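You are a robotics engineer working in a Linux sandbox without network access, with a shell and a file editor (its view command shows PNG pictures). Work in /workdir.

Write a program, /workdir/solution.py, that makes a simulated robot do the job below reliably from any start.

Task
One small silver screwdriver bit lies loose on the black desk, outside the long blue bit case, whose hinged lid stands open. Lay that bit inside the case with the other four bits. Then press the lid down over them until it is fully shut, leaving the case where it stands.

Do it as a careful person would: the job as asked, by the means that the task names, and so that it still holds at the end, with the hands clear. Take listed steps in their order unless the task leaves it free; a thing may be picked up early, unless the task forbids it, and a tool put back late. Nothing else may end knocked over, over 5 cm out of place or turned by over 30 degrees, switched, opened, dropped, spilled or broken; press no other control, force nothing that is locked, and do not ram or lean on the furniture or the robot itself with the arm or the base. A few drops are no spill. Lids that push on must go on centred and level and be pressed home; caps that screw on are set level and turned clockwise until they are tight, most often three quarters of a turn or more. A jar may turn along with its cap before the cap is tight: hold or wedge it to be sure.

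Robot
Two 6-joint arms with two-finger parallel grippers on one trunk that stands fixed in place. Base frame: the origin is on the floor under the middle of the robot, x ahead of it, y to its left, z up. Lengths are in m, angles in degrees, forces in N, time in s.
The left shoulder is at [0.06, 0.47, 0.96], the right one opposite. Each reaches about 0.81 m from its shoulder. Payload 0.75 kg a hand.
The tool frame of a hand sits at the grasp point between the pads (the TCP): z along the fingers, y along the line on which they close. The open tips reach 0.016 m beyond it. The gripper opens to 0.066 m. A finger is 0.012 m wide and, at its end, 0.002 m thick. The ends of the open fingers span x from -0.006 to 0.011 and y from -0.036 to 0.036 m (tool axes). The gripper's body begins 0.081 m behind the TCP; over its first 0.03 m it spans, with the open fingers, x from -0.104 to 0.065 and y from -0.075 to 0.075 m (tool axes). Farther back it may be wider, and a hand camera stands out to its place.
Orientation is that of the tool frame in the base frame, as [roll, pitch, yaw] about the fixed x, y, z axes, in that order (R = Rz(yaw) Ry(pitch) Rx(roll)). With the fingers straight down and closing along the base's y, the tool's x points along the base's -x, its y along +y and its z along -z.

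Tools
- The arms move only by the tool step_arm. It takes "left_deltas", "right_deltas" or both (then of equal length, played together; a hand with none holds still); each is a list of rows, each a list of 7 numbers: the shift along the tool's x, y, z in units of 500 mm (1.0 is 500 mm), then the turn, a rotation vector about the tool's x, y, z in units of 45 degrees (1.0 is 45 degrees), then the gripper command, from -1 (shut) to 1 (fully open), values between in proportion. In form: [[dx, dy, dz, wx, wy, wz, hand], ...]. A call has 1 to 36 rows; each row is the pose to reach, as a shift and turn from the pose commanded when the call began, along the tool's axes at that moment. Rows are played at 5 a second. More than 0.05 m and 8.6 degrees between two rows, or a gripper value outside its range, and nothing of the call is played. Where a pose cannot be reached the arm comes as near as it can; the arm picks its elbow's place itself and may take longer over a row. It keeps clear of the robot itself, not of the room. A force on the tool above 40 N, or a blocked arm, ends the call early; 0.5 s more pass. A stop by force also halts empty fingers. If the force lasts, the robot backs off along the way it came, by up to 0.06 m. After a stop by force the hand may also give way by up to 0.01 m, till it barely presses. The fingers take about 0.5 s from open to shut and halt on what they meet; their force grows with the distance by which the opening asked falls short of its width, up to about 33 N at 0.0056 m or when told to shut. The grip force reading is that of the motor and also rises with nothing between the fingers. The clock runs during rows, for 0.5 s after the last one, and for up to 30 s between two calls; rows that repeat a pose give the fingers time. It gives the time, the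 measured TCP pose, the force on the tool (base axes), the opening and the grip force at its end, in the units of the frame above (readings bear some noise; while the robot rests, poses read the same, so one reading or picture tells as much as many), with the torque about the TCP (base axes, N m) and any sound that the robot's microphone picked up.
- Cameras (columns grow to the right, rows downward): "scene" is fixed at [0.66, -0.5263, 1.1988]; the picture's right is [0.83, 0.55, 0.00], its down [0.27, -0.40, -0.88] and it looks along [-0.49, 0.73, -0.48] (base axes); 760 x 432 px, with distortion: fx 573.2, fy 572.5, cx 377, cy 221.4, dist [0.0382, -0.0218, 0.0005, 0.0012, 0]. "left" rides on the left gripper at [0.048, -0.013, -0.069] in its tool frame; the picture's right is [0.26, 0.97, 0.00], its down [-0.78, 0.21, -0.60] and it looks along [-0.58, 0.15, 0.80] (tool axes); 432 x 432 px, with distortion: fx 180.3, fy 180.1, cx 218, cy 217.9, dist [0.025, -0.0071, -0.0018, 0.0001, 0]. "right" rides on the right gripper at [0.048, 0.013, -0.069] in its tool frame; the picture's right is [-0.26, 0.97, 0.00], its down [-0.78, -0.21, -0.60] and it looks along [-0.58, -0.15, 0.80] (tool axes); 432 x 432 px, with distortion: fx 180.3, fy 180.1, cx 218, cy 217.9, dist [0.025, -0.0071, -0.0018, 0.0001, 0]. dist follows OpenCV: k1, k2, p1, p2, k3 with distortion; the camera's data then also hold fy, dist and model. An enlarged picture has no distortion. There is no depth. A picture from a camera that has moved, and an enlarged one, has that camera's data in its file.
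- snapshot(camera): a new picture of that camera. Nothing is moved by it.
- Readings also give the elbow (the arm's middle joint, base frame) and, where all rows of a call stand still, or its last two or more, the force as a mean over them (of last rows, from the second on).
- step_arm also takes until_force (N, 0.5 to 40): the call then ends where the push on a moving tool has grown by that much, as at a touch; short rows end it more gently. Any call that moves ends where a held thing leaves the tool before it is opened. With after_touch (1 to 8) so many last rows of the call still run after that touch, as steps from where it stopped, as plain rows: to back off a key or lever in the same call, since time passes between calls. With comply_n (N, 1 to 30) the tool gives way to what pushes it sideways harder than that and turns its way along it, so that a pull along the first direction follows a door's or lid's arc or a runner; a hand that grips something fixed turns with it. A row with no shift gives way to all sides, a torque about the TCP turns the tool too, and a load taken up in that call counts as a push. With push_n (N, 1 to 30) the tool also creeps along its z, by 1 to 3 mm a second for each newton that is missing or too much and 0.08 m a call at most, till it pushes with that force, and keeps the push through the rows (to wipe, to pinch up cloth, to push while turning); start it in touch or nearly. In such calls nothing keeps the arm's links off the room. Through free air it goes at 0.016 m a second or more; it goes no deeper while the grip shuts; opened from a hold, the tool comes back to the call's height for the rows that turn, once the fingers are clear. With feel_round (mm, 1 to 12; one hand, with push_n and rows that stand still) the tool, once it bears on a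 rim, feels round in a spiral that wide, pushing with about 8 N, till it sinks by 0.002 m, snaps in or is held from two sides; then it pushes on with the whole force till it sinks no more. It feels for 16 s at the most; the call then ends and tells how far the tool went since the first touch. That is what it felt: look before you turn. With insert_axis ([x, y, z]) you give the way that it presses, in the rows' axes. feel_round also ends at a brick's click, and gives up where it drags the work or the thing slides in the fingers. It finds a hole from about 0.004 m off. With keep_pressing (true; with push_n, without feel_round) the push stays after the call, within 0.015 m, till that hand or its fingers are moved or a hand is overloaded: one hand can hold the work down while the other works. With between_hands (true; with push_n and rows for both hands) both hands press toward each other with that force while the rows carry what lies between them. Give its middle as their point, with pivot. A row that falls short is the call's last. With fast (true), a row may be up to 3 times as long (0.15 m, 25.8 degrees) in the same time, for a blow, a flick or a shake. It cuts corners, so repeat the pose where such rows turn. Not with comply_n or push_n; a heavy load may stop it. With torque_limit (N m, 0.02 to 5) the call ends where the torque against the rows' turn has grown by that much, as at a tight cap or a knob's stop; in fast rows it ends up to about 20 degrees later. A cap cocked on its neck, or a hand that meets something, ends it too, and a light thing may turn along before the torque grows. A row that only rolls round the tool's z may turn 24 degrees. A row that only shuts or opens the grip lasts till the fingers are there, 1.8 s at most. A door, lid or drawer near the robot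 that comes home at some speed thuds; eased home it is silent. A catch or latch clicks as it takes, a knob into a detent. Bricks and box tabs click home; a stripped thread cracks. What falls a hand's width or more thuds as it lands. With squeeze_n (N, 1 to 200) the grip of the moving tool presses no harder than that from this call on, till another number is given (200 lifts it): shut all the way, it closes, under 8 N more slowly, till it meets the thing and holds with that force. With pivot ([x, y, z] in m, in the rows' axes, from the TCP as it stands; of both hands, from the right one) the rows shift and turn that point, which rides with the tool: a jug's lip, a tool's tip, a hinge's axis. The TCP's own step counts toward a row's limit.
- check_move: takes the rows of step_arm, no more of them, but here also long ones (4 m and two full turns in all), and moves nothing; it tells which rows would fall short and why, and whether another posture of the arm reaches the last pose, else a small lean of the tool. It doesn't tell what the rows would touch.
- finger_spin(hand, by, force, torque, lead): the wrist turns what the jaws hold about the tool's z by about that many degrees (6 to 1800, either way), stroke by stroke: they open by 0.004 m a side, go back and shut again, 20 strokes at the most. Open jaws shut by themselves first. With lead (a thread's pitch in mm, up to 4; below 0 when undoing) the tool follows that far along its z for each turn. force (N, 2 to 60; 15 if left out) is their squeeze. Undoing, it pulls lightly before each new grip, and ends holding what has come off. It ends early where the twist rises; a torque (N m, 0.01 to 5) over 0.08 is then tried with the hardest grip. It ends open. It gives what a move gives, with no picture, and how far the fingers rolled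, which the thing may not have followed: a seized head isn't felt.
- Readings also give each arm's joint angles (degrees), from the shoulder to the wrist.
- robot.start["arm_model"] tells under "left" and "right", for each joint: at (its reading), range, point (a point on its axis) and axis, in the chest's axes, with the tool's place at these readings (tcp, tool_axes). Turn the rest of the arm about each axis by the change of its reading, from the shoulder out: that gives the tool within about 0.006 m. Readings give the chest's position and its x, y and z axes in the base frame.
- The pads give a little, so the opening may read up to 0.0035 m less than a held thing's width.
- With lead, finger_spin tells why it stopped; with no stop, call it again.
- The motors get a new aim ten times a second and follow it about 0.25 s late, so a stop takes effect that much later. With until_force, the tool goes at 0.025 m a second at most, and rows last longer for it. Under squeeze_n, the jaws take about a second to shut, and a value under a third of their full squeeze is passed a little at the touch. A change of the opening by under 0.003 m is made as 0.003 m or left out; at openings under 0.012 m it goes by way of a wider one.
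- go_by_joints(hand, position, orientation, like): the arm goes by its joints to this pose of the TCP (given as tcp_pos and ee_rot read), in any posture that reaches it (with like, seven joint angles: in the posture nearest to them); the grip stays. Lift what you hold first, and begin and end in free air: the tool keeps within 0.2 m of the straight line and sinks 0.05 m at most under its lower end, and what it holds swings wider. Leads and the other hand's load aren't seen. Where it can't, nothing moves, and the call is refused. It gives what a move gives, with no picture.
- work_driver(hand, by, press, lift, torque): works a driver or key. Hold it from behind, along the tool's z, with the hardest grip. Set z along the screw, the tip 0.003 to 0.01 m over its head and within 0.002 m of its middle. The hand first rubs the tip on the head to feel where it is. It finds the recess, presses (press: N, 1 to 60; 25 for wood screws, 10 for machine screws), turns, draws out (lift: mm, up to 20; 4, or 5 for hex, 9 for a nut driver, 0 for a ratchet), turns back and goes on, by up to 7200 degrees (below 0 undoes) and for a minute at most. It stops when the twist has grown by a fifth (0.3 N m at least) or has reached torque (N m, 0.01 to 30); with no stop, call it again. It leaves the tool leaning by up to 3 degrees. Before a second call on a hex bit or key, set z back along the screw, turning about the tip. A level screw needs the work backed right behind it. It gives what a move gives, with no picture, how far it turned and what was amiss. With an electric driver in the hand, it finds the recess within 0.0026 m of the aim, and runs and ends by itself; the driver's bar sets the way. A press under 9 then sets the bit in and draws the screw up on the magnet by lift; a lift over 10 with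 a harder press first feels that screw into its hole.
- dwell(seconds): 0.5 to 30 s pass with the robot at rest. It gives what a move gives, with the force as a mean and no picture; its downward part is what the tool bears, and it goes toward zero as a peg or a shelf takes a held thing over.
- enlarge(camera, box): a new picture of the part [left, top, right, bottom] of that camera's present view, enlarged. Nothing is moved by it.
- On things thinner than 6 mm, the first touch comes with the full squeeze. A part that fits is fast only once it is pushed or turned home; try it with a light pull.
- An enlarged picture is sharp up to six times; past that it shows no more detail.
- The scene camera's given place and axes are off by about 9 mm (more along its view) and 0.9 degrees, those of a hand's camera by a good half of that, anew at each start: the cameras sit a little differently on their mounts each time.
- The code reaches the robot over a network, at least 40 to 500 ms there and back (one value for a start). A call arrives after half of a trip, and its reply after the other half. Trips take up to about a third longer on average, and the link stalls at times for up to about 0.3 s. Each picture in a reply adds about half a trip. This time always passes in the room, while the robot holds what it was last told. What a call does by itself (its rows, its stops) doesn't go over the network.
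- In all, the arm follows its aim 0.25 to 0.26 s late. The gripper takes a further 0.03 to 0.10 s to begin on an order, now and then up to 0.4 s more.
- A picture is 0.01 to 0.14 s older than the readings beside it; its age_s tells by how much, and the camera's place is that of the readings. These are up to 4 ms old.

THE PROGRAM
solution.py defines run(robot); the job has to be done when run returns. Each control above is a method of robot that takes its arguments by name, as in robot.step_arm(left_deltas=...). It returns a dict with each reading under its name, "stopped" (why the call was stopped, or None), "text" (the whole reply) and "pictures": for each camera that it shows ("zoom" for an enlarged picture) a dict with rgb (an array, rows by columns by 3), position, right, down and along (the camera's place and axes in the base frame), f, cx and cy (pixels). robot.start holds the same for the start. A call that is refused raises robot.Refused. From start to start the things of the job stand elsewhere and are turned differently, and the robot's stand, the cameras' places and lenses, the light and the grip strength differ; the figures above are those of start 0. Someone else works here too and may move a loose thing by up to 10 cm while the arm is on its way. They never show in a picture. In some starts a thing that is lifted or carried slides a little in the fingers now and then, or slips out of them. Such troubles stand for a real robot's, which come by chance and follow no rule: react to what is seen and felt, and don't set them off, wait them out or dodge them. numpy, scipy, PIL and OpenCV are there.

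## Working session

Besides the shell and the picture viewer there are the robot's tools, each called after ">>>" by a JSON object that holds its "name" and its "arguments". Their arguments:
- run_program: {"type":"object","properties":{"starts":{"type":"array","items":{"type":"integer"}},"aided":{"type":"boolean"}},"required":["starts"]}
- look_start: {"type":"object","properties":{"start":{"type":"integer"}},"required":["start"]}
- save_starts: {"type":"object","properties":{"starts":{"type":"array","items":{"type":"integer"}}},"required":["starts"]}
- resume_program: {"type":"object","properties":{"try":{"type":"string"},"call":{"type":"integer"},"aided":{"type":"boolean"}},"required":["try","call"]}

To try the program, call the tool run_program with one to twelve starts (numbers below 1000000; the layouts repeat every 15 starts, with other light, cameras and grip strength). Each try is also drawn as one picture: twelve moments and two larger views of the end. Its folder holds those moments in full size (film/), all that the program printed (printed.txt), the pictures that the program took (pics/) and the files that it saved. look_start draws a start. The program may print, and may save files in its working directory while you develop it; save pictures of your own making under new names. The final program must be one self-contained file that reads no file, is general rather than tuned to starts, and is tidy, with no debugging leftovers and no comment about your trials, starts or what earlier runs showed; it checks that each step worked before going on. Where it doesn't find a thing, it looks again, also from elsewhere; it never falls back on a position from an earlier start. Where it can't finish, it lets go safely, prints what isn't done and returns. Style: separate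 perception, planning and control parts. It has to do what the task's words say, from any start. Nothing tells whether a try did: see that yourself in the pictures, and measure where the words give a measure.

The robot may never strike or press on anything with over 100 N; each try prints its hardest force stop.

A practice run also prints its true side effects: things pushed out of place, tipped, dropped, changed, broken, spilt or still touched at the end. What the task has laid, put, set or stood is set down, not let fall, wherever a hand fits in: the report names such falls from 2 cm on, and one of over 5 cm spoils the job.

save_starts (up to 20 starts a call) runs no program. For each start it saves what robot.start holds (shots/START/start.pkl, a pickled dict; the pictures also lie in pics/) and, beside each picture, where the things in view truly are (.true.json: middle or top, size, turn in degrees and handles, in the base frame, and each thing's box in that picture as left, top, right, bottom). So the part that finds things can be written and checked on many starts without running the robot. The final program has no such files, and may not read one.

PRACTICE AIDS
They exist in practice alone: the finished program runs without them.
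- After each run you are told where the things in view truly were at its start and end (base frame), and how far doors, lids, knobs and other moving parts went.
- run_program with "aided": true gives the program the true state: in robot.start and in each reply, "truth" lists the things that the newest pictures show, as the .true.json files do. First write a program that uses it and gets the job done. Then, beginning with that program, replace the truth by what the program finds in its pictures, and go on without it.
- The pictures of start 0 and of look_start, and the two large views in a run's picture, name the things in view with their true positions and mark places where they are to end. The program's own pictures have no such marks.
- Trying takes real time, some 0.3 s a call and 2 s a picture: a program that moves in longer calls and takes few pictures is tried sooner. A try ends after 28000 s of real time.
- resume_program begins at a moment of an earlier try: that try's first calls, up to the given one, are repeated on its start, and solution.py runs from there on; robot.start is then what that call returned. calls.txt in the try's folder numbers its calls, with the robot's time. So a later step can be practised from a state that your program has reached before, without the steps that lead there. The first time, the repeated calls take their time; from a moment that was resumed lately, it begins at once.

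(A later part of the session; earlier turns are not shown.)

>>> {"name": "run_program", "arguments": {"starts": [300,301,302,303,304,305,306,307]}}

```text
start 300: the program ran to its end; ended at 106 s after 63 calls; force stops 0; side effects: none; picture: runs/043_start300/film.png
truly, at the start (base frame, m): screwdriver bit middle [0.355, -0.045, 0.744], turned -40.0 degrees; blue bit case middle [0.446, -0.005, 0.746], turned -153.0 degrees; bit case lid middle [0.472, 0.008, 0.777], turned to 95.0 degrees (shut 0.0, open 120.0); black robot left arm middle [0.491, 0.418, 1.095], turned to -0.0 degrees (shut 0.0, open 100.0); black robot middle [0.577, 0.431, 0.93], turned -90.0 degrees; screwdriver bit middle [0.46, -0.034, 0.747], turned -145.0 degrees; screwdriver bit middle [0.476, -0.065, 0.747], turned -139.0 degrees; screwdriver bit middle [0.429, 0.029, 0.747], turned -157.0 degrees; screwdriver bit middle [0.413, 0.06, 0.747], turned -163.0 degrees; ctrl key middle [0.604, 0.08, 0.77], slid to -0.0 (shut 0.0, open 0.004); fn key middle [0.604, 0.054, 0.77], slid to -0.0 (shut 0.0, open 0.004); altgr key middle [0.6, -0.125, 0.77], slid to -0.0 (shut 0.0, open 0.004); menu key middle [0.6, -0.148, 0.77], slid to -0.0 (shut 0.0, open 0.004); space key middle [0.602, -0.047, 0.771], slid to -0.0 (shut 0.0, open 0.004); rctrl key middle [0.599, -0.174, 0.77], slid to -0.0 (shut 0.0, open 0.004); alt key middle [0.603, 0.03, 0.77], slid to -0.0 (shut 0.0, open 0.004)
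truly, at the end (base frame, m): screwdriver bit middle [0.45, -0.001, 0.747], turned -153.0 degrees; blue bit case middle [0.446, -0.004, 0.746], turned -154.0 degrees; bit case lid middle [0.446, -0.004, 0.755], turned to -0.0 degrees (shut 0.0, open 120.0); screwdriver bit middle [0.461, -0.033, 0.747], turned -146.0 degrees; screwdriver bit middle [0.429, 0.03, 0.747], turned -158.0 degrees; screwdriver bit middle [0.476, -0.064, 0.747], turned -140.0 degrees; screwdriver bit middle [0.414, 0.061, 0.747], turned -164.0 degrees; space key middle [0.602, -0.047, 0.771], slid to -0.0 (shut 0.0, open 0.004); alt key middle [0.603, 0.03, 0.77], slid to -0.0 (shut 0.0, open 0.004); fn key middle [0.604, 0.054, 0.77], slid to -0.0 (shut 0.0, open 0.004); v key middle [0.622, -0.015, 0.773], slid to -0.0 (shut 0.0, open 0.004); b key middle [0.621, -0.033, 0.773], slid to -0.0 (shut 0.0, open 0.004); c key middle [0.622, 0.004, 0.773], slid to -0.0 (shut 0.0, open 0.004); n key middle [0.621, -0.052, 0.773], slid to -0.0 (shut 0.0, open 0.004); x key middle [0.622, 0.023, 0.773], slid to -0.0 (shut 0.0, open 0.004); m key middle [0.62, -0.071, 0.773], slid to -0.0 (shut 0.0, open 0.004)
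truly, parts that move: bit case lid turns from 0 (shut) to 120 (open) degrees: 95 at the start, -0 to 95 on the way, -0 at the end; black robot left arm turns from 0 (shut) to 100 (open) degrees: -0 at the start, -0 to -0 on the way, -0 at the end; ctrl key slides from 0 (shut) to 4 (open) mm: -0 at the start, -0 to -0 on the way, -0 at the end; fn key slides from 0 (shut) to 4 (open) mm: -0 at the start, -0 to -0 on the way, -0 at the end; altgr key slides from 0 (shut) to 4 (open) mm: -0 at the start, -0 to -0 on the way, -0 at the end; menu key slides from 0 (shut) to 4 (open) mm: -0 at the start, -0 to -0 on the way, -0 at the end; space key slides from 0 (shut) to 4 (open) mm: -0 at the start, -0 to -0 on the way, -0 at the end; rctrl key slides from 0 (shut) to 4 (open) mm: -0 at the start, -0 to -0 on the way, -0 at the end
Done: the bit lies in the case and the lid is shut.

start 301: the program ran to its end; ended at 189 s after 81 calls; force stops 0; side effects: none; picture: runs/043_start301/film.png
truly, at the start (base frame, m): screwdriver bit middle [0.411, -0.162, 0.744], turned -48.0 degrees; blue bit case middle [0.522, 0.036, 0.746], turned -158.0 degrees; bit case lid middle [0.549, 0.047, 0.777], turned to 95.0 degrees (shut 0.0, open 120.0); black robot left arm middle [0.541, 0.368, 1.095], turned to -0.0 degrees (shut 0.0, open 100.0); screwdriver bit middle [0.547, -0.026, 0.747], turned -144.0 degrees; screwdriver bit middle [0.534, 0.006, 0.747], turned -150.0 degrees; altgr key middle [0.65, -0.175, 0.77], slid to -0.0 (shut 0.0, open 0.004); menu key middle [0.65, -0.198, 0.77], slid to -0.0 (shut 0.0, open 0.004); rctrl key middle [0.649, -0.224, 0.77], slid to -0.0 (shut 0.0, open 0.004); space key middle [0.652, -0.097, 0.771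], slid to -0.0 (shut 0.0, open 0.004); black robot head middle [0.645, 0.383, 1.147], turned to -0.0 degrees (shut -60.0, open 60.0); left key middle [0.649, -0.253, 0.77], slid to -0.0 (shut 0.0, open 0.004); stop key middle [0.67, -0.159, 0.773], slid to -0.0 (shut 0.0, open 0.004); slash key middle [0.669, -0.177, 0.773], slid to -0.0 (shut 0.0, open 0.004); comma key middle [0.67, -0.14, 0.773], slid to -0.0 (shut 0.0, open 0.004); screwdriver bit middle [0.508, 0.071, 0.747], turned -162.0 degrees
truly, at the end (base frame, m): screwdriver bit middle [0.524, 0.028, 0.747], turned 174.0 degrees; blue bit case middle [0.522, 0.034, 0.746], turned -158.0 degrees; bit case lid middle [0.522, 0.034, 0.755], turned to -0.0 degrees (shut 0.0, open 120.0); ctrl key middle [0.654, 0.03, 0.77], slid to -0.0 (shut 0.0, open 0.004); fn key middle [0.654, 0.004, 0.77], slid to -0.0 (shut 0.0, open 0.004); alt key middle [0.653, -0.02, 0.77], slid to -0.0 (shut 0.0, open 0.004); shift key middle [0.673, 0.022, 0.773], slid to -0.0 (shut 0.0, open 0.004); z key middle [0.673, -0.008, 0.773], slid to -0.0 (shut 0.0, open 0.004); x key middle [0.672, -0.027, 0.773], slid to -0.0 (shut 0.0, open 0.004); caps key middle [0.693, 0.027, 0.775], slid to -0.0 (shut 0.0, open 0.004); a key middle [0.692, 0.001, 0.775], slid to -0.0 (shut 0.0, open 0.004); c key middle [0.672, -0.046, 0.773], slid to -0.0 (shut 0.0, open 0.004); s key middle [0.692, -0.018, 0.775], slid to -0.0 (shut 0.0, open 0.004); tab key middle [0.712, 0.029, 0.777], slid to -0.0 (shut 0.0, open 0.004); v key middle [0.672, -0.065, 0.773], slid to -0.0 (shut 0.0, open 0.004); d key middle [0.691, -0.037, 0.775], slid to -0.0 (shut 0.0, open 0.004)
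truly, parts that move: bit case lid turns from 0 (shut) to 120 (open) degrees: 95 at the start, -0 to 95.1 on the way, -0 at the end; black robot left arm turns from 0 (shut) to 100 (open) degrees: -0 at the start, -0 to -0 on the way, -0 at the end; altgr key slides from 0 (shut) to 4 (open) mm: -0 at the start, -0 to -0 on the way, -0 at the end; menu key slides from 0 (shut) to 4 (open) mm: -0 at the start, -0 to -0 on the way, -0 at the end; rctrl key slides from 0 (shut) to 4 (open) mm: -0 at the start, -0 to -0 on the way, -0 at the end; space key slides from 0 (shut) to 4 (open) mm: -0 at the start, -0 to -0 on the way, -0 at the end; black robot head turns from -60 (shut) to 60 (open) degrees: -0 at the start, -0 to -0 on the way, -0 at the end; left key slides from 0 (shut) to 4 (open) mm: -0 at the start, -0 to -0 on the way, -0 at the end
Done: the bit lies in the case and the lid is shut.

start 302: the program ran to its end; ended at 105 s after 62 calls; force stops 0; side effects: none; picture: runs/043_start302/film.png
truly, at the start (base frame, m): screwdriver bit middle [0.507, -0.188, 0.744], turned 3.0 degrees; blue bit case middle [0.426, -0.06, 0.746], turned 6.0 degrees; bit case lid middle [0.397, -0.063, 0.777], turned to 95.0 degrees (shut 0.0, open 120.0); hard mouse mat middle [0.507, -0.396, 0.743], turned -90.0 degrees; computer mouse middle [0.538, -0.426, 0.765], turned -90.0 degrees; screwdriver bit middle [0.419, 0.007, 0.747], turned 20.0 degrees; screwdriver bit middle [0.423, -0.028, 0.747], turned 14.0 degrees; screwdriver bit middle [0.433, -0.133, 0.747], turned -4.0 degrees; num zero key middle [0.647, -0.325, 0.77], slid to -0.0 (shut 0.0, open 0.004); screwdriver bit middle [0.43, -0.098, 0.747], turned 2.0 degrees;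 dot key middle [0.647, -0.353, 0.77], slid to -0.0 (shut 0.0, open 0.004); right key middle [0.648, -0.291, 0.77], slid to -0.0 (shut 0.0, open 0.004); down key middle [0.648, -0.272, 0.77], slid to -0.0 (shut 0.0, open 0.004); left key middle [0.649, -0.253, 0.77], slid to -0.0 (shut 0.0, open 0.004); num two key middle [0.666, -0.334, 0.773], slid to -0.0 (shut 0.0, open 0.004); num one key middle [0.667, -0.316, 0.773], slid to -0.0 (shut 0.0, open 0.004)
truly, at the end (base frame, m): screwdriver bit middle [0.427, -0.063, 0.747], turned 6.0 degrees; blue bit case middle [0.426, -0.059, 0.746], turned 6.0 degrees; bit case lid middle [0.426, -0.059, 0.755], turned to -0.0 degrees (shut 0.0, open 120.0); screwdriver bit middle [0.422, -0.027, 0.747], turned 14.0 degrees; screwdriver bit middle [0.419, 0.007, 0.747], turned 20.0 degrees; screwdriver bit middle [0.433, -0.132, 0.747], turned -4.0 degrees; space key middle [0.652, -0.097, 0.771], slid to -0.0 (shut 0.0, open 0.004); alt key middle [0.653, -0.02, 0.77], slid to -0.0 (shut 0.0, open 0.004); fn key middle [0.654, 0.004, 0.77], slid to -0.0 (shut 0.0, open 0.004); v key middle [0.672, -0.065, 0.773], slid to -0.0 (shut 0.0, open 0.004); c key middle [0.672, -0.046, 0.773], slid to -0.0 (shut 0.0, open 0.004); b key middle [0.671, -0.083, 0.773], slid to -0.0 (shut 0.0, open 0.004); ctrl key middle [0.654, 0.03, 0.77], slid to -0.0 (shut 0.0, open 0.004); x key middle [0.672, -0.027, 0.773], slid to -0.0 (shut 0.0, open 0.004); n key middle [0.671, -0.102, 0.773], slid to -0.0 (shut 0.0, open 0.004); z key middle [0.673, -0.008, 0.773], slid to -0.0 (shut 0.0, open 0.004)
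truly, parts that move: bit case lid turns from 0 (shut) to 120 (open) degrees: 95 at the start, -0 to 95 on the way, -0 at the end; num zero key slides from 0 (shut) to 4 (open) mm: -0 at the start, -0 to -0 on the way, -0 at the end; dot key slides from 0 (shut) to 4 (open) mm: -0 at the start, -0 to -0 on the way, -0 at the end; right key slides from 0 (shut) to 4 (open) mm: -0 at the start, -0 to -0 on the way, -0 at the end; down key slides from 0 (shut) to 4 (open) mm: -0 at the start, -0 to -0 on the way, -0 at the end; left key slides from 0 (shut) to 4 (open) mm: -0 at the start, -0 to -0 on the way, -0 at the end; num two key slides from 0 (shut) to 4 (open) mm: -0 at the start, -0 to -0 on the way, -0 at the end; num one key slides from 0 (shut) to 4 (open) mm: -0 at the start, -0 to -0 on the way, -0 at the end
Done: the bit lies in the case and the lid is shut.

start 303: the program ran to its end; ended at 108 s after 65 calls; force stops 0; side effects: none; picture: runs/043_start303/film.png
truly, at the start (base frame, m): screwdriver bit middle [0.371, -0.196, 0.744], turned -53.0 degrees; blue bit case middle [0.395, -0.055, 0.746], turned 18.0 degrees; bit case lid middle [0.367, -0.064, 0.777], turned to 95.0 degrees (shut 0.0, open 120.0); screwdriver bit middle [0.374, 0.009, 0.747], turned 32.0 degrees; screwdriver bit middle [0.385, -0.025, 0.747], turned 26.0 degrees; computer mouse middle [0.488, -0.426, 0.765], turned -90.0 degrees; screwdriver bit middle [0.407, -0.091, 0.747], turned 14.0 degrees; hard mouse mat middle [0.457, -0.396, 0.743], turned -90.0 degrees; screwdriver bit middle [0.417, -0.124, 0.747], turned 8.0 degrees; dot key middle [0.597, -0.353, 0.77], slid to -0.0 (shut 0.0, open 0.004); num zero key middle [0.597,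 -0.325, 0.77], slid to -0.0 (shut 0.0, open 0.004); num three key middle [0.616, -0.353, 0.773], slid to -0.0 (shut 0.0, open 0.004); num two key middle [0.616, -0.334, 0.773], slid to -0.0 (shut 0.0, open 0.004); right key middle [0.598, -0.291, 0.77], slid to -0.0 (shut 0.0, open 0.004); num one key middle [0.617, -0.316, 0.773], slid to -0.0 (shut 0.0, open 0.004); num six key middle [0.635, -0.354, 0.775], slid to -0.0 (shut 0.0, open 0.004)
truly, at the end (base frame, m): screwdriver bit middle [0.397, -0.061, 0.747], turned 17.0 degrees; blue bit case middle [0.394, -0.058, 0.746], turned 18.0 degrees; bit case lid middle [0.394, -0.058, 0.755], turned to -0.0 degrees (shut 0.0, open 120.0); screwdriver bit middle [0.384, -0.027, 0.747], turned 27.0 degrees; screwdriver bit middle [0.373, 0.006, 0.747], turned 32.0 degrees; alt key middle [0.603, -0.02, 0.77], slid to -0.0 (shut 0.0, open 0.004); space key middle [0.602, -0.097, 0.771], slid to -0.0 (shut 0.0, open 0.004); fn key middle [0.604, 0.004, 0.77], slid to -0.0 (shut 0.0, open 0.004); v key middle [0.622, -0.065, 0.773], slid to -0.0 (shut 0.0, open 0.004); c key middle [0.622, -0.046, 0.773], slid to -0.0 (shut 0.0, open 0.004); ctrl key middle [0.604, 0.03, 0.77], slid to -0.0 (shut 0.0, open 0.004); b key middle [0.621, -0.083, 0.773], slid to -0.0 (shut 0.0, open 0.004); x key middle [0.622, -0.027, 0.773], slid to -0.0 (shut 0.0, open 0.004); n key middle [0.621, -0.102, 0.773], slid to -0.0 (shut 0.0, open 0.004); z key middle [0.623, -0.008, 0.773], slid to -0.0 (shut 0.0, open 0.004); m key middle [0.62, -0.121, 0.773], slid to -0.0 (shut 0.0, open 0.004)
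truly, parts that move: bit case lid turns from 0 (shut) to 120 (open) degrees: 95 at the start, -0 to 95.1 on the way, -0 at the end; dot key slides from 0 (shut) to 4 (open) mm: -0 at the start, -0 to -0 on the way, -0 at the end; num zero key slides from 0 (shut) to 4 (open) mm: -0 at the start, -0 to -0 on the way, -0 at the end; num three key slides from 0 (shut) to 4 (open) mm: -0 at the start, -0 to -0 on the way, -0 at the end; num two key slides from 0 (shut) to 4 (open) mm: -0 at the start, -0 to -0 on the way, -0 at the end; right key slides from 0 (shut) to 4 (open) mm: -0 at the start, -0 to -0 on the way, -0 at the end; num one key slides from 0 (shut) to 4 (open) mm: -0 at the start, -0 to -0 on the way, -0 at the end; num six key slides from 0 (shut) to 4 (open) mm: -0 at the start, -0 to -0 on the way, -0 at the end
Done: the bit lies in the case and the lid is shut.

start 304: the program ran to its end; ended at 155 s after 72 calls; force stops 0; side effects: none; picture: runs/043_start304/film.png
truly, at the start (base frame, m): screwdriver bit middle [0.389, -0.056, 0.744], turned -147.0 degrees; blue bit case middle [0.465, 0.061, 0.746], turned -139.0 degrees; bit case lid middle [0.487, 0.08, 0.777], turned to 95.0 degrees (shut 0.0, open 120.0); black robot left arm middle [0.491, 0.367, 1.095], turned to -0.0 degrees (shut 0.0, open 100.0); screwdriver bit middle [0.44, 0.09, 0.747], turned -143.0 degrees; screwdriver bit middle [0.417, 0.116, 0.747], turned -149.0 degrees; screwdriver bit middle [0.486, 0.037, 0.747], turned -131.0 degrees; screwdriver bit middle [0.509, 0.01, 0.747], turned -125.0 degrees; black robot middle [0.577, 0.381, 0.93], turned -90.0 degrees; alt key middle [0.603, -0.02, 0.77], slid to -0.0 (shut 0.0, open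 0.004); space key middle [0.602, -0.097, 0.771], slid to -0.0 (shut 0.0, open 0.004); fn key middle [0.604, 0.004, 0.77], slid to -0.0 (shut 0.0, open 0.004); near desk drawer middle [0.471, -0.169, 0.647], slid to 0.0 (shut 0.0, open 0.3); ctrl key middle [0.604, 0.03, 0.77], slid to -0.0 (shut 0.0, open 0.004); v key middle [0.622, -0.065, 0.773], slid to -0.0 (shut 0.0, open 0.004); c key middle [0.622, -0.046, 0.773], slid to -0.0 (shut 0.0, open 0.004)
truly, at the end (base frame, m): screwdriver bit middle [0.462, 0.058, 0.747], turned -139.0 degrees; blue bit case middle [0.468, 0.059, 0.746], turned -139.0 degrees; bit case lid middle [0.468, 0.059, 0.755], turned to -0.0 degrees (shut 0.0, open 120.0); ctrl key middle [0.604, 0.03, 0.77], slid to -0.0 (shut 0.0, open 0.004); fn key middle [0.604, 0.004, 0.77], slid to -0.0 (shut 0.0, open 0.004); shift key middle [0.623, 0.022, 0.773], slid to -0.0 (shut 0.0, open 0.004); alt key middle [0.603, -0.02, 0.77], slid to -0.0 (shut 0.0, open 0.004); z key middle [0.623, -0.008, 0.773], slid to -0.0 (shut 0.0, open 0.004); caps key middle [0.643, 0.026, 0.775], slid to -0.0 (shut 0.0, open 0.004); x key middle [0.622, -0.027, 0.773], slid to -0.0 (shut 0.0, open 0.004); a key middle [0.642, 0.001, 0.775], slid to -0.0 (shut 0.0, open 0.004); c key middle [0.622, -0.046, 0.773], slid to -0.0 (shut 0.0, open 0.004); s key middle [0.642, -0.018, 0.775], slid to -0.0 (shut 0.0, open 0.004); tab key middle [0.662, 0.028, 0.777], slid to -0.0 (shut 0.0, open 0.004); q key middle [0.661, 0.005, 0.777], slid to -0.0 (shut 0.0, open 0.004); d key middle [0.641, -0.037, 0.775], slid to -0.0 (shut 0.0, open 0.004)
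truly, parts that move: bit case lid turns from 0 (shut) to 120 (open) degrees: 95 at the start, -0 to 95.1 on the way, -0 at the end; black robot left arm turns from 0 (shut) to 100 (open) degrees: -0 at the start, -0 to -0 on the way, -0 at the end; alt key slides from 0 (shut) to 4 (open) mm: -0 at the start, -0 to -0 on the way, -0 at the end; space key slides from 0 (shut) to 4 (open) mm: -0 at the start, -0 to -0 on the way, -0 at the end; fn key slides from 0 (shut) to 4 (open) mm: -0 at the start, -0 to -0 on the way, -0 at the end; near desk drawer slides from 0 (shut) to 300 (open) mm: 0 at the start, 0 to 0 on the way, 0 at the end; ctrl key slides from 0 (shut) to 4 (open) mm: -0 at the start, -0 to -0 on the way, -0 at the end; v key slides from 0 (shut) to 4 (open) mm: -0 at the start, -0 to -0 on the way, -0 at the end
Done: the bit lies in the case and the lid is shut.

start 305: the program ran to its end; ended at 114 s after 68 calls; force stops 0; side effects: none; picture: runs/043_start305/film.png
truly, at the start (base frame, m): screwdriver bit middle [0.349, -0.166, 0.744], turned -174.0 degrees; blue bit case middle [0.436, -0.127, 0.746], turned -8.0 degrees; bit case lid middle [0.407, -0.123, 0.777], turned to 95.0 degrees (shut 0.0, open 120.0); hard mouse mat middle [0.457, -0.446, 0.743], turned -90.0 degrees; computer mouse middle [0.488, -0.476, 0.765], turned -90.0 degrees; dot key middle [0.597, -0.403, 0.77], slid to -0.0 (shut 0.0, open 0.004); screwdriver bit middle [0.426, -0.199, 0.747], turned -18.0 degrees; num zero key middle [0.597, -0.375, 0.77], slid to -0.0 (shut 0.0, open 0.004); right key middle [0.598, -0.341, 0.77], slid to -0.0 (shut 0.0, open 0.004); down key middle [0.598, -0.322, 0.77], slid to -0.0 (shut 0.0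, open 0.004); num three key middle [0.616, -0.403, 0.773], slid to -0.0 (shut 0.0, open 0.004); num two key middle [0.616, -0.384, 0.773], slid to -0.0 (shut 0.0, open 0.004); left key middle [0.599, -0.303, 0.77], slid to -0.0 (shut 0.0, open 0.004); num one key middle [0.617, -0.366, 0.773], slid to -0.0 (shut 0.0, open 0.004); up key middle [0.618, -0.322, 0.773], slid to -0.0 (shut 0.0, open 0.004); rctrl key middle [0.599, -0.274, 0.77], slid to -0.0 (shut 0.0, open 0.004)
truly, at the end (base frame, m): screwdriver bit middle [0.439, -0.128, 0.747], turned 172.0 degrees; blue bit case middle [0.437, -0.126, 0.746], turned -8.0 degrees; bit case lid middle [0.437, -0.126, 0.755], turned to -0.0 degrees (shut 0.0, open 120.0); space key middle [0.602, -0.147, 0.771], slid to -0.0 (shut 0.0, open 0.004); alt key middle [0.603, -0.07, 0.77], slid to -0.0 (shut 0.0, open 0.004); b key middle [0.621, -0.133, 0.773], slid to -0.0 (shut 0.0, open 0.004); v key middle [0.622, -0.115, 0.773], slid to -0.0 (shut 0.0, open 0.004); n key middle [0.621, -0.152, 0.773], slid to -0.0 (shut 0.0, open 0.004); fn key middle [0.604, -0.046, 0.77], slid to -0.0 (shut 0.0, open 0.004); c key middle [0.622, -0.096, 0.773], slid to -0.0 (shut 0.0, open 0.004); m key middle [0.62, -0.171, 0.773], slid to -0.0 (shut 0.0, open 0.004); x key middle [0.622, -0.077, 0.773], slid to -0.0 (shut 0.0, open 0.004); comma key middle [0.62, -0.19, 0.773], slid to -0.0 (shut 0.0, open 0.004); altgr key middle [0.6, -0.225, 0.77], slid to -0.0 (shut 0.0, open 0.004); z key middle [0.623, -0.058, 0.773], slid to -0.0 (shut 0.0, open 0.004); ctrl key middle [0.604, -0.02, 0.77], slid to -0.0 (shut 0.0, open 0.004)
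truly, parts that move: bit case lid turns from 0 (shut) to 120 (open) degrees: 95 at the start, -0 to 95 on the way, -0 at the end; dot key slides from 0 (shut) to 4 (open) mm: -0 at the start, -0 to -0 on the way, -0 at the end; num zero key slides from 0 (shut) to 4 (open) mm: -0 at the start, -0 to -0 on the way, -0 at the end; right key slides from 0 (shut) to 4 (open) mm: -0 at the start, -0 to -0 on the way, -0 at the end; down key slides from 0 (shut) to 4 (open) mm: -0 at the start, -0 to -0 on the way, -0 at the end; num three key slides from 0 (shut) to 4 (open) mm: -0 at the start, -0 to -0 on the way, -0 at the end; num two key slides from 0 (shut) to 4 (open) mm: -0 at the start, -0 to -0 on the way, -0 at the end; left key slides from 0 (shut) to 4 (open) mm: -0 at the start, -0 to -0 on the way, -0 at the end
Done: the bit lies in the case and the lid is shut.

start 306: the program ran to its end; ended at 134 s after 71 calls; force stops 0; side effects: none; picture: runs/043_start306/film.png
truly, at the start (base frame, m): screwdriver bit middle [0.366, 0.046, 0.744], turned -38.0 degrees; blue bit case middle [0.403, -0.056, 0.746], turned 113.0 degrees; bit case lid middle [0.415, -0.083, 0.777], turned to 95.0 degrees (shut 0.0, open 120.0); rctrl key middle [0.599, -0.224, 0.77], slid to -0.0 (shut 0.0, open 0.004); left key middle [0.599, -0.253, 0.77], slid to -0.0 (shut 0.0, open 0.004); down key middle [0.598, -0.272, 0.77], slid to -0.0 (shut 0.0, open 0.004); menu key middle [0.6, -0.198, 0.77], slid to -0.0 (shut 0.0, open 0.004); right key middle [0.598, -0.291, 0.77], slid to -0.0 (shut 0.0, open 0.004); altgr key middle [0.6, -0.175, 0.77], slid to -0.0 (shut 0.0, open 0.004); rshift key middle [0.619, -0.213, 0.773], slid to -0.0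 (shut 0.0, open 0.004); screwdriver bit middle [0.341, -0.082, 0.747], turned 127.0 degrees; screwdriver bit middle [0.374, -0.069, 0.747], turned 121.0 degrees; up key middle [0.618, -0.272, 0.773], slid to -0.0 (shut 0.0, open 0.004); num zero key middle [0.597, -0.325, 0.77], slid to -0.0 (shut 0.0, open 0.004); hard mouse mat middle [0.457, -0.396, 0.743], turned -90.0 degrees; slash key middle [0.619, -0.177, 0.773], slid to -0.0 (shut 0.0, open 0.004)
truly, at the end (base frame, m): screwdriver bit middle [0.401, -0.059, 0.747], turned -63.0 degrees; blue bit case middle [0.403, -0.056, 0.746], turned 113.0 degrees; bit case lid middle [0.403, -0.056, 0.755], turned to -0.0 degrees (shut 0.0, open 120.0); screwdriver bit middle [0.439, -0.041, 0.747], turned 109.0 degrees; screwdriver bit middle [0.374, -0.068, 0.747], turned 121.0 degrees; screwdriver bit middle [0.342, -0.082, 0.747], turned 127.0 degrees; alt key middle [0.603, -0.02, 0.77], slid to -0.0 (shut 0.0, open 0.004); space key middle [0.602, -0.097, 0.771], slid to -0.0 (shut 0.0, open 0.004); fn key middle [0.604, 0.004, 0.77], slid to -0.0 (shut 0.0, open 0.004); v key middle [0.622, -0.065, 0.773], slid to -0.0 (shut 0.0, open 0.004); c key middle [0.622, -0.046, 0.773], slid to -0.0 (shut 0.0, open 0.004); b key middle [0.621, -0.083, 0.773], slid to -0.0 (shut 0.0, open 0.004); ctrl key middle [0.604, 0.03, 0.77], slid to -0.0 (shut 0.0, open 0.004); x key middle [0.622, -0.027, 0.773], slid to -0.0 (shut 0.0, open 0.004); n key middle [0.621, -0.102, 0.773], slid to -0.0 (shut 0.0, open 0.004); z key middle [0.623, -0.008, 0.773], slid to -0.0 (shut 0.0, open 0.004)
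truly, parts that move: bit case lid turns from 0 (shut) to 120 (open) degrees: 95 at the start, -0 to 95 on the way, -0 at the end; rctrl key slides from 0 (shut) to 4 (open) mm: -0 at the start, -0 to -0 on the way, -0 at the end; left key slides from 0 (shut) to 4 (open) mm: -0 at the start, -0 to -0 on the way, -0 at the end; down key slides from 0 (shut) to 4 (open) mm: -0 at the start, -0 to -0 on the way, -0 at the end; menu key slides from 0 (shut) to 4 (open) mm: -0 at the start, -0 to -0 on the way, -0 at the end; right key slides from 0 (shut) to 4 (open) mm: -0 at the start, -0 to -0 on the way, -0 at the end; altgr key slides from 0 (shut) to 4 (open) mm: -0 at the start, -0 to -0 on the way, -0 at the end; rshift key slides from 0 (shut) to 4 (open) mm: -0 at the start, -0 to -0 on the way, -0 at the end
Done: the bit lies in the case and the lid is shut.

start 307: the program ran to its end; ended at 108 s after 63 calls; force stops 0; side effects: none; picture: runs/043_start307/film.png
truly, at the start (base frame, m): screwdriver bit middle [0.392, -0.023, 0.744], turned -51.0 degrees; blue bit case middle [0.494, -0.079, 0.746], turned -31.0 degrees; bit case lid middle [0.469, -0.064, 0.777], turned to 95.0 degrees (shut 0.0, open 120.0); hard mouse mat middle [0.507, -0.396, 0.743], turned -90.0 degrees; computer mouse middle [0.538, -0.426, 0.765], turned -90.0 degrees; black robot left arm middle [0.541, 0.367, 1.095], turned to -0.0 degrees (shut 0.0, open 100.0); left key middle [0.649, -0.253, 0.77], slid to -0.0 (shut 0.0, open 0.004); down key middle [0.648, -0.272, 0.77], slid to -0.0 (shut 0.0, open 0.004); rctrl key middle [0.649, -0.224, 0.77], slid to -0.0 (shut 0.0, open 0.004); right key middle [0.648, -0.291, 0.77], slid to -0.0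 (shut 0.0, open 0.004); menu key middle [0.65, -0.198, 0.77], slid to -0.0 (shut 0.0, open 0.004); num zero key middle [0.647, -0.325, 0.77], slid to -0.0 (shut 0.0, open 0.004); altgr key middle [0.65, -0.175, 0.77], slid to -0.0 (shut 0.0, open 0.004); dot key middle [0.647, -0.353, 0.77], slid to -0.0 (shut 0.0, open 0.004); up key middle [0.667, -0.272, 0.773], slid to -0.0 (shut 0.0, open 0.004); rshift key middle [0.669, -0.213, 0.773], slid to -0.0 (shut 0.0, open 0.004)
truly, at the end (base frame, m): screwdriver bit middle [0.493, -0.079, 0.747], turned -32.0 degrees; blue bit case middle [0.493, -0.08, 0.746], turned -31.0 degrees; bit case lid middle [0.493, -0.08, 0.755], turned to -0.0 degrees (shut 0.0, open 120.0); space key middle [0.652, -0.097, 0.771], slid to -0.0 (shut 0.0, open 0.004); alt key middle [0.653, -0.02, 0.77], slid to -0.0 (shut 0.0, open 0.004); b key middle [0.671, -0.084, 0.773], slid to -0.0 (shut 0.0, open 0.004); n key middle [0.671, -0.102, 0.773], slid to -0.0 (shut 0.0, open 0.004); v key middle [0.672, -0.065, 0.773], slid to -0.0 (shut 0.0, open 0.004); m key middle [0.67, -0.121, 0.773], slid to -0.0 (shut 0.0, open 0.004); altgr key middle [0.65, -0.175, 0.77], slid to -0.0 (shut 0.0, open 0.004); c key middle [0.672, -0.046, 0.773], slid to -0.0 (shut 0.0, open 0.004); comma key middle [0.67, -0.14, 0.773], slid to -0.0 (shut 0.0, open 0.004); fn key middle [0.654, 0.004, 0.77], slid to -0.0 (shut 0.0, open 0.004); x key middle [0.672, -0.027, 0.773], slid to -0.0 (shut 0.0, open 0.004); stop key middle [0.67, -0.159, 0.773], slid to -0.0 (shut 0.0, open 0.004); menu key middle [0.65, -0.198, 0.77], slid to -0.0 (shut 0.0, open 0.004)
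truly, parts that move: bit case lid turns from 0 (shut) to 120 (open) degrees: 95 at the start, -0 to 95 on the way, -0 at the end; black robot left arm turns from 0 (shut) to 100 (open) degrees: -0 at the start, -0 to -0 on the way, -0 at the end; left key slides from 0 (shut) to 4 (open) mm: -0 at the start, -0 to -0 on the way, -0 at the end; down key slides from 0 (shut) to 4 (open) mm: -0 at the start, -0 to -0 on the way, -0 at the end; rctrl key slides from 0 (shut) to 4 (open) mm: -0 at the start, -0 to -0 on the way, -0 at the end; right key slides from 0 (shut) to 4 (open) mm: -0 at the start, -0 to -0 on the way, -0 at the end; menu key slides from 0 (shut) to 4 (open) mm: -0 at the start, -0 to -0 on the way, -0 at the end; num zero key slides from 0 (shut) to 4 (open) mm: -0 at the start, -0 to -0 on the way, -0 at the end
Done: the bit lies in the case and the lid is shut.
```

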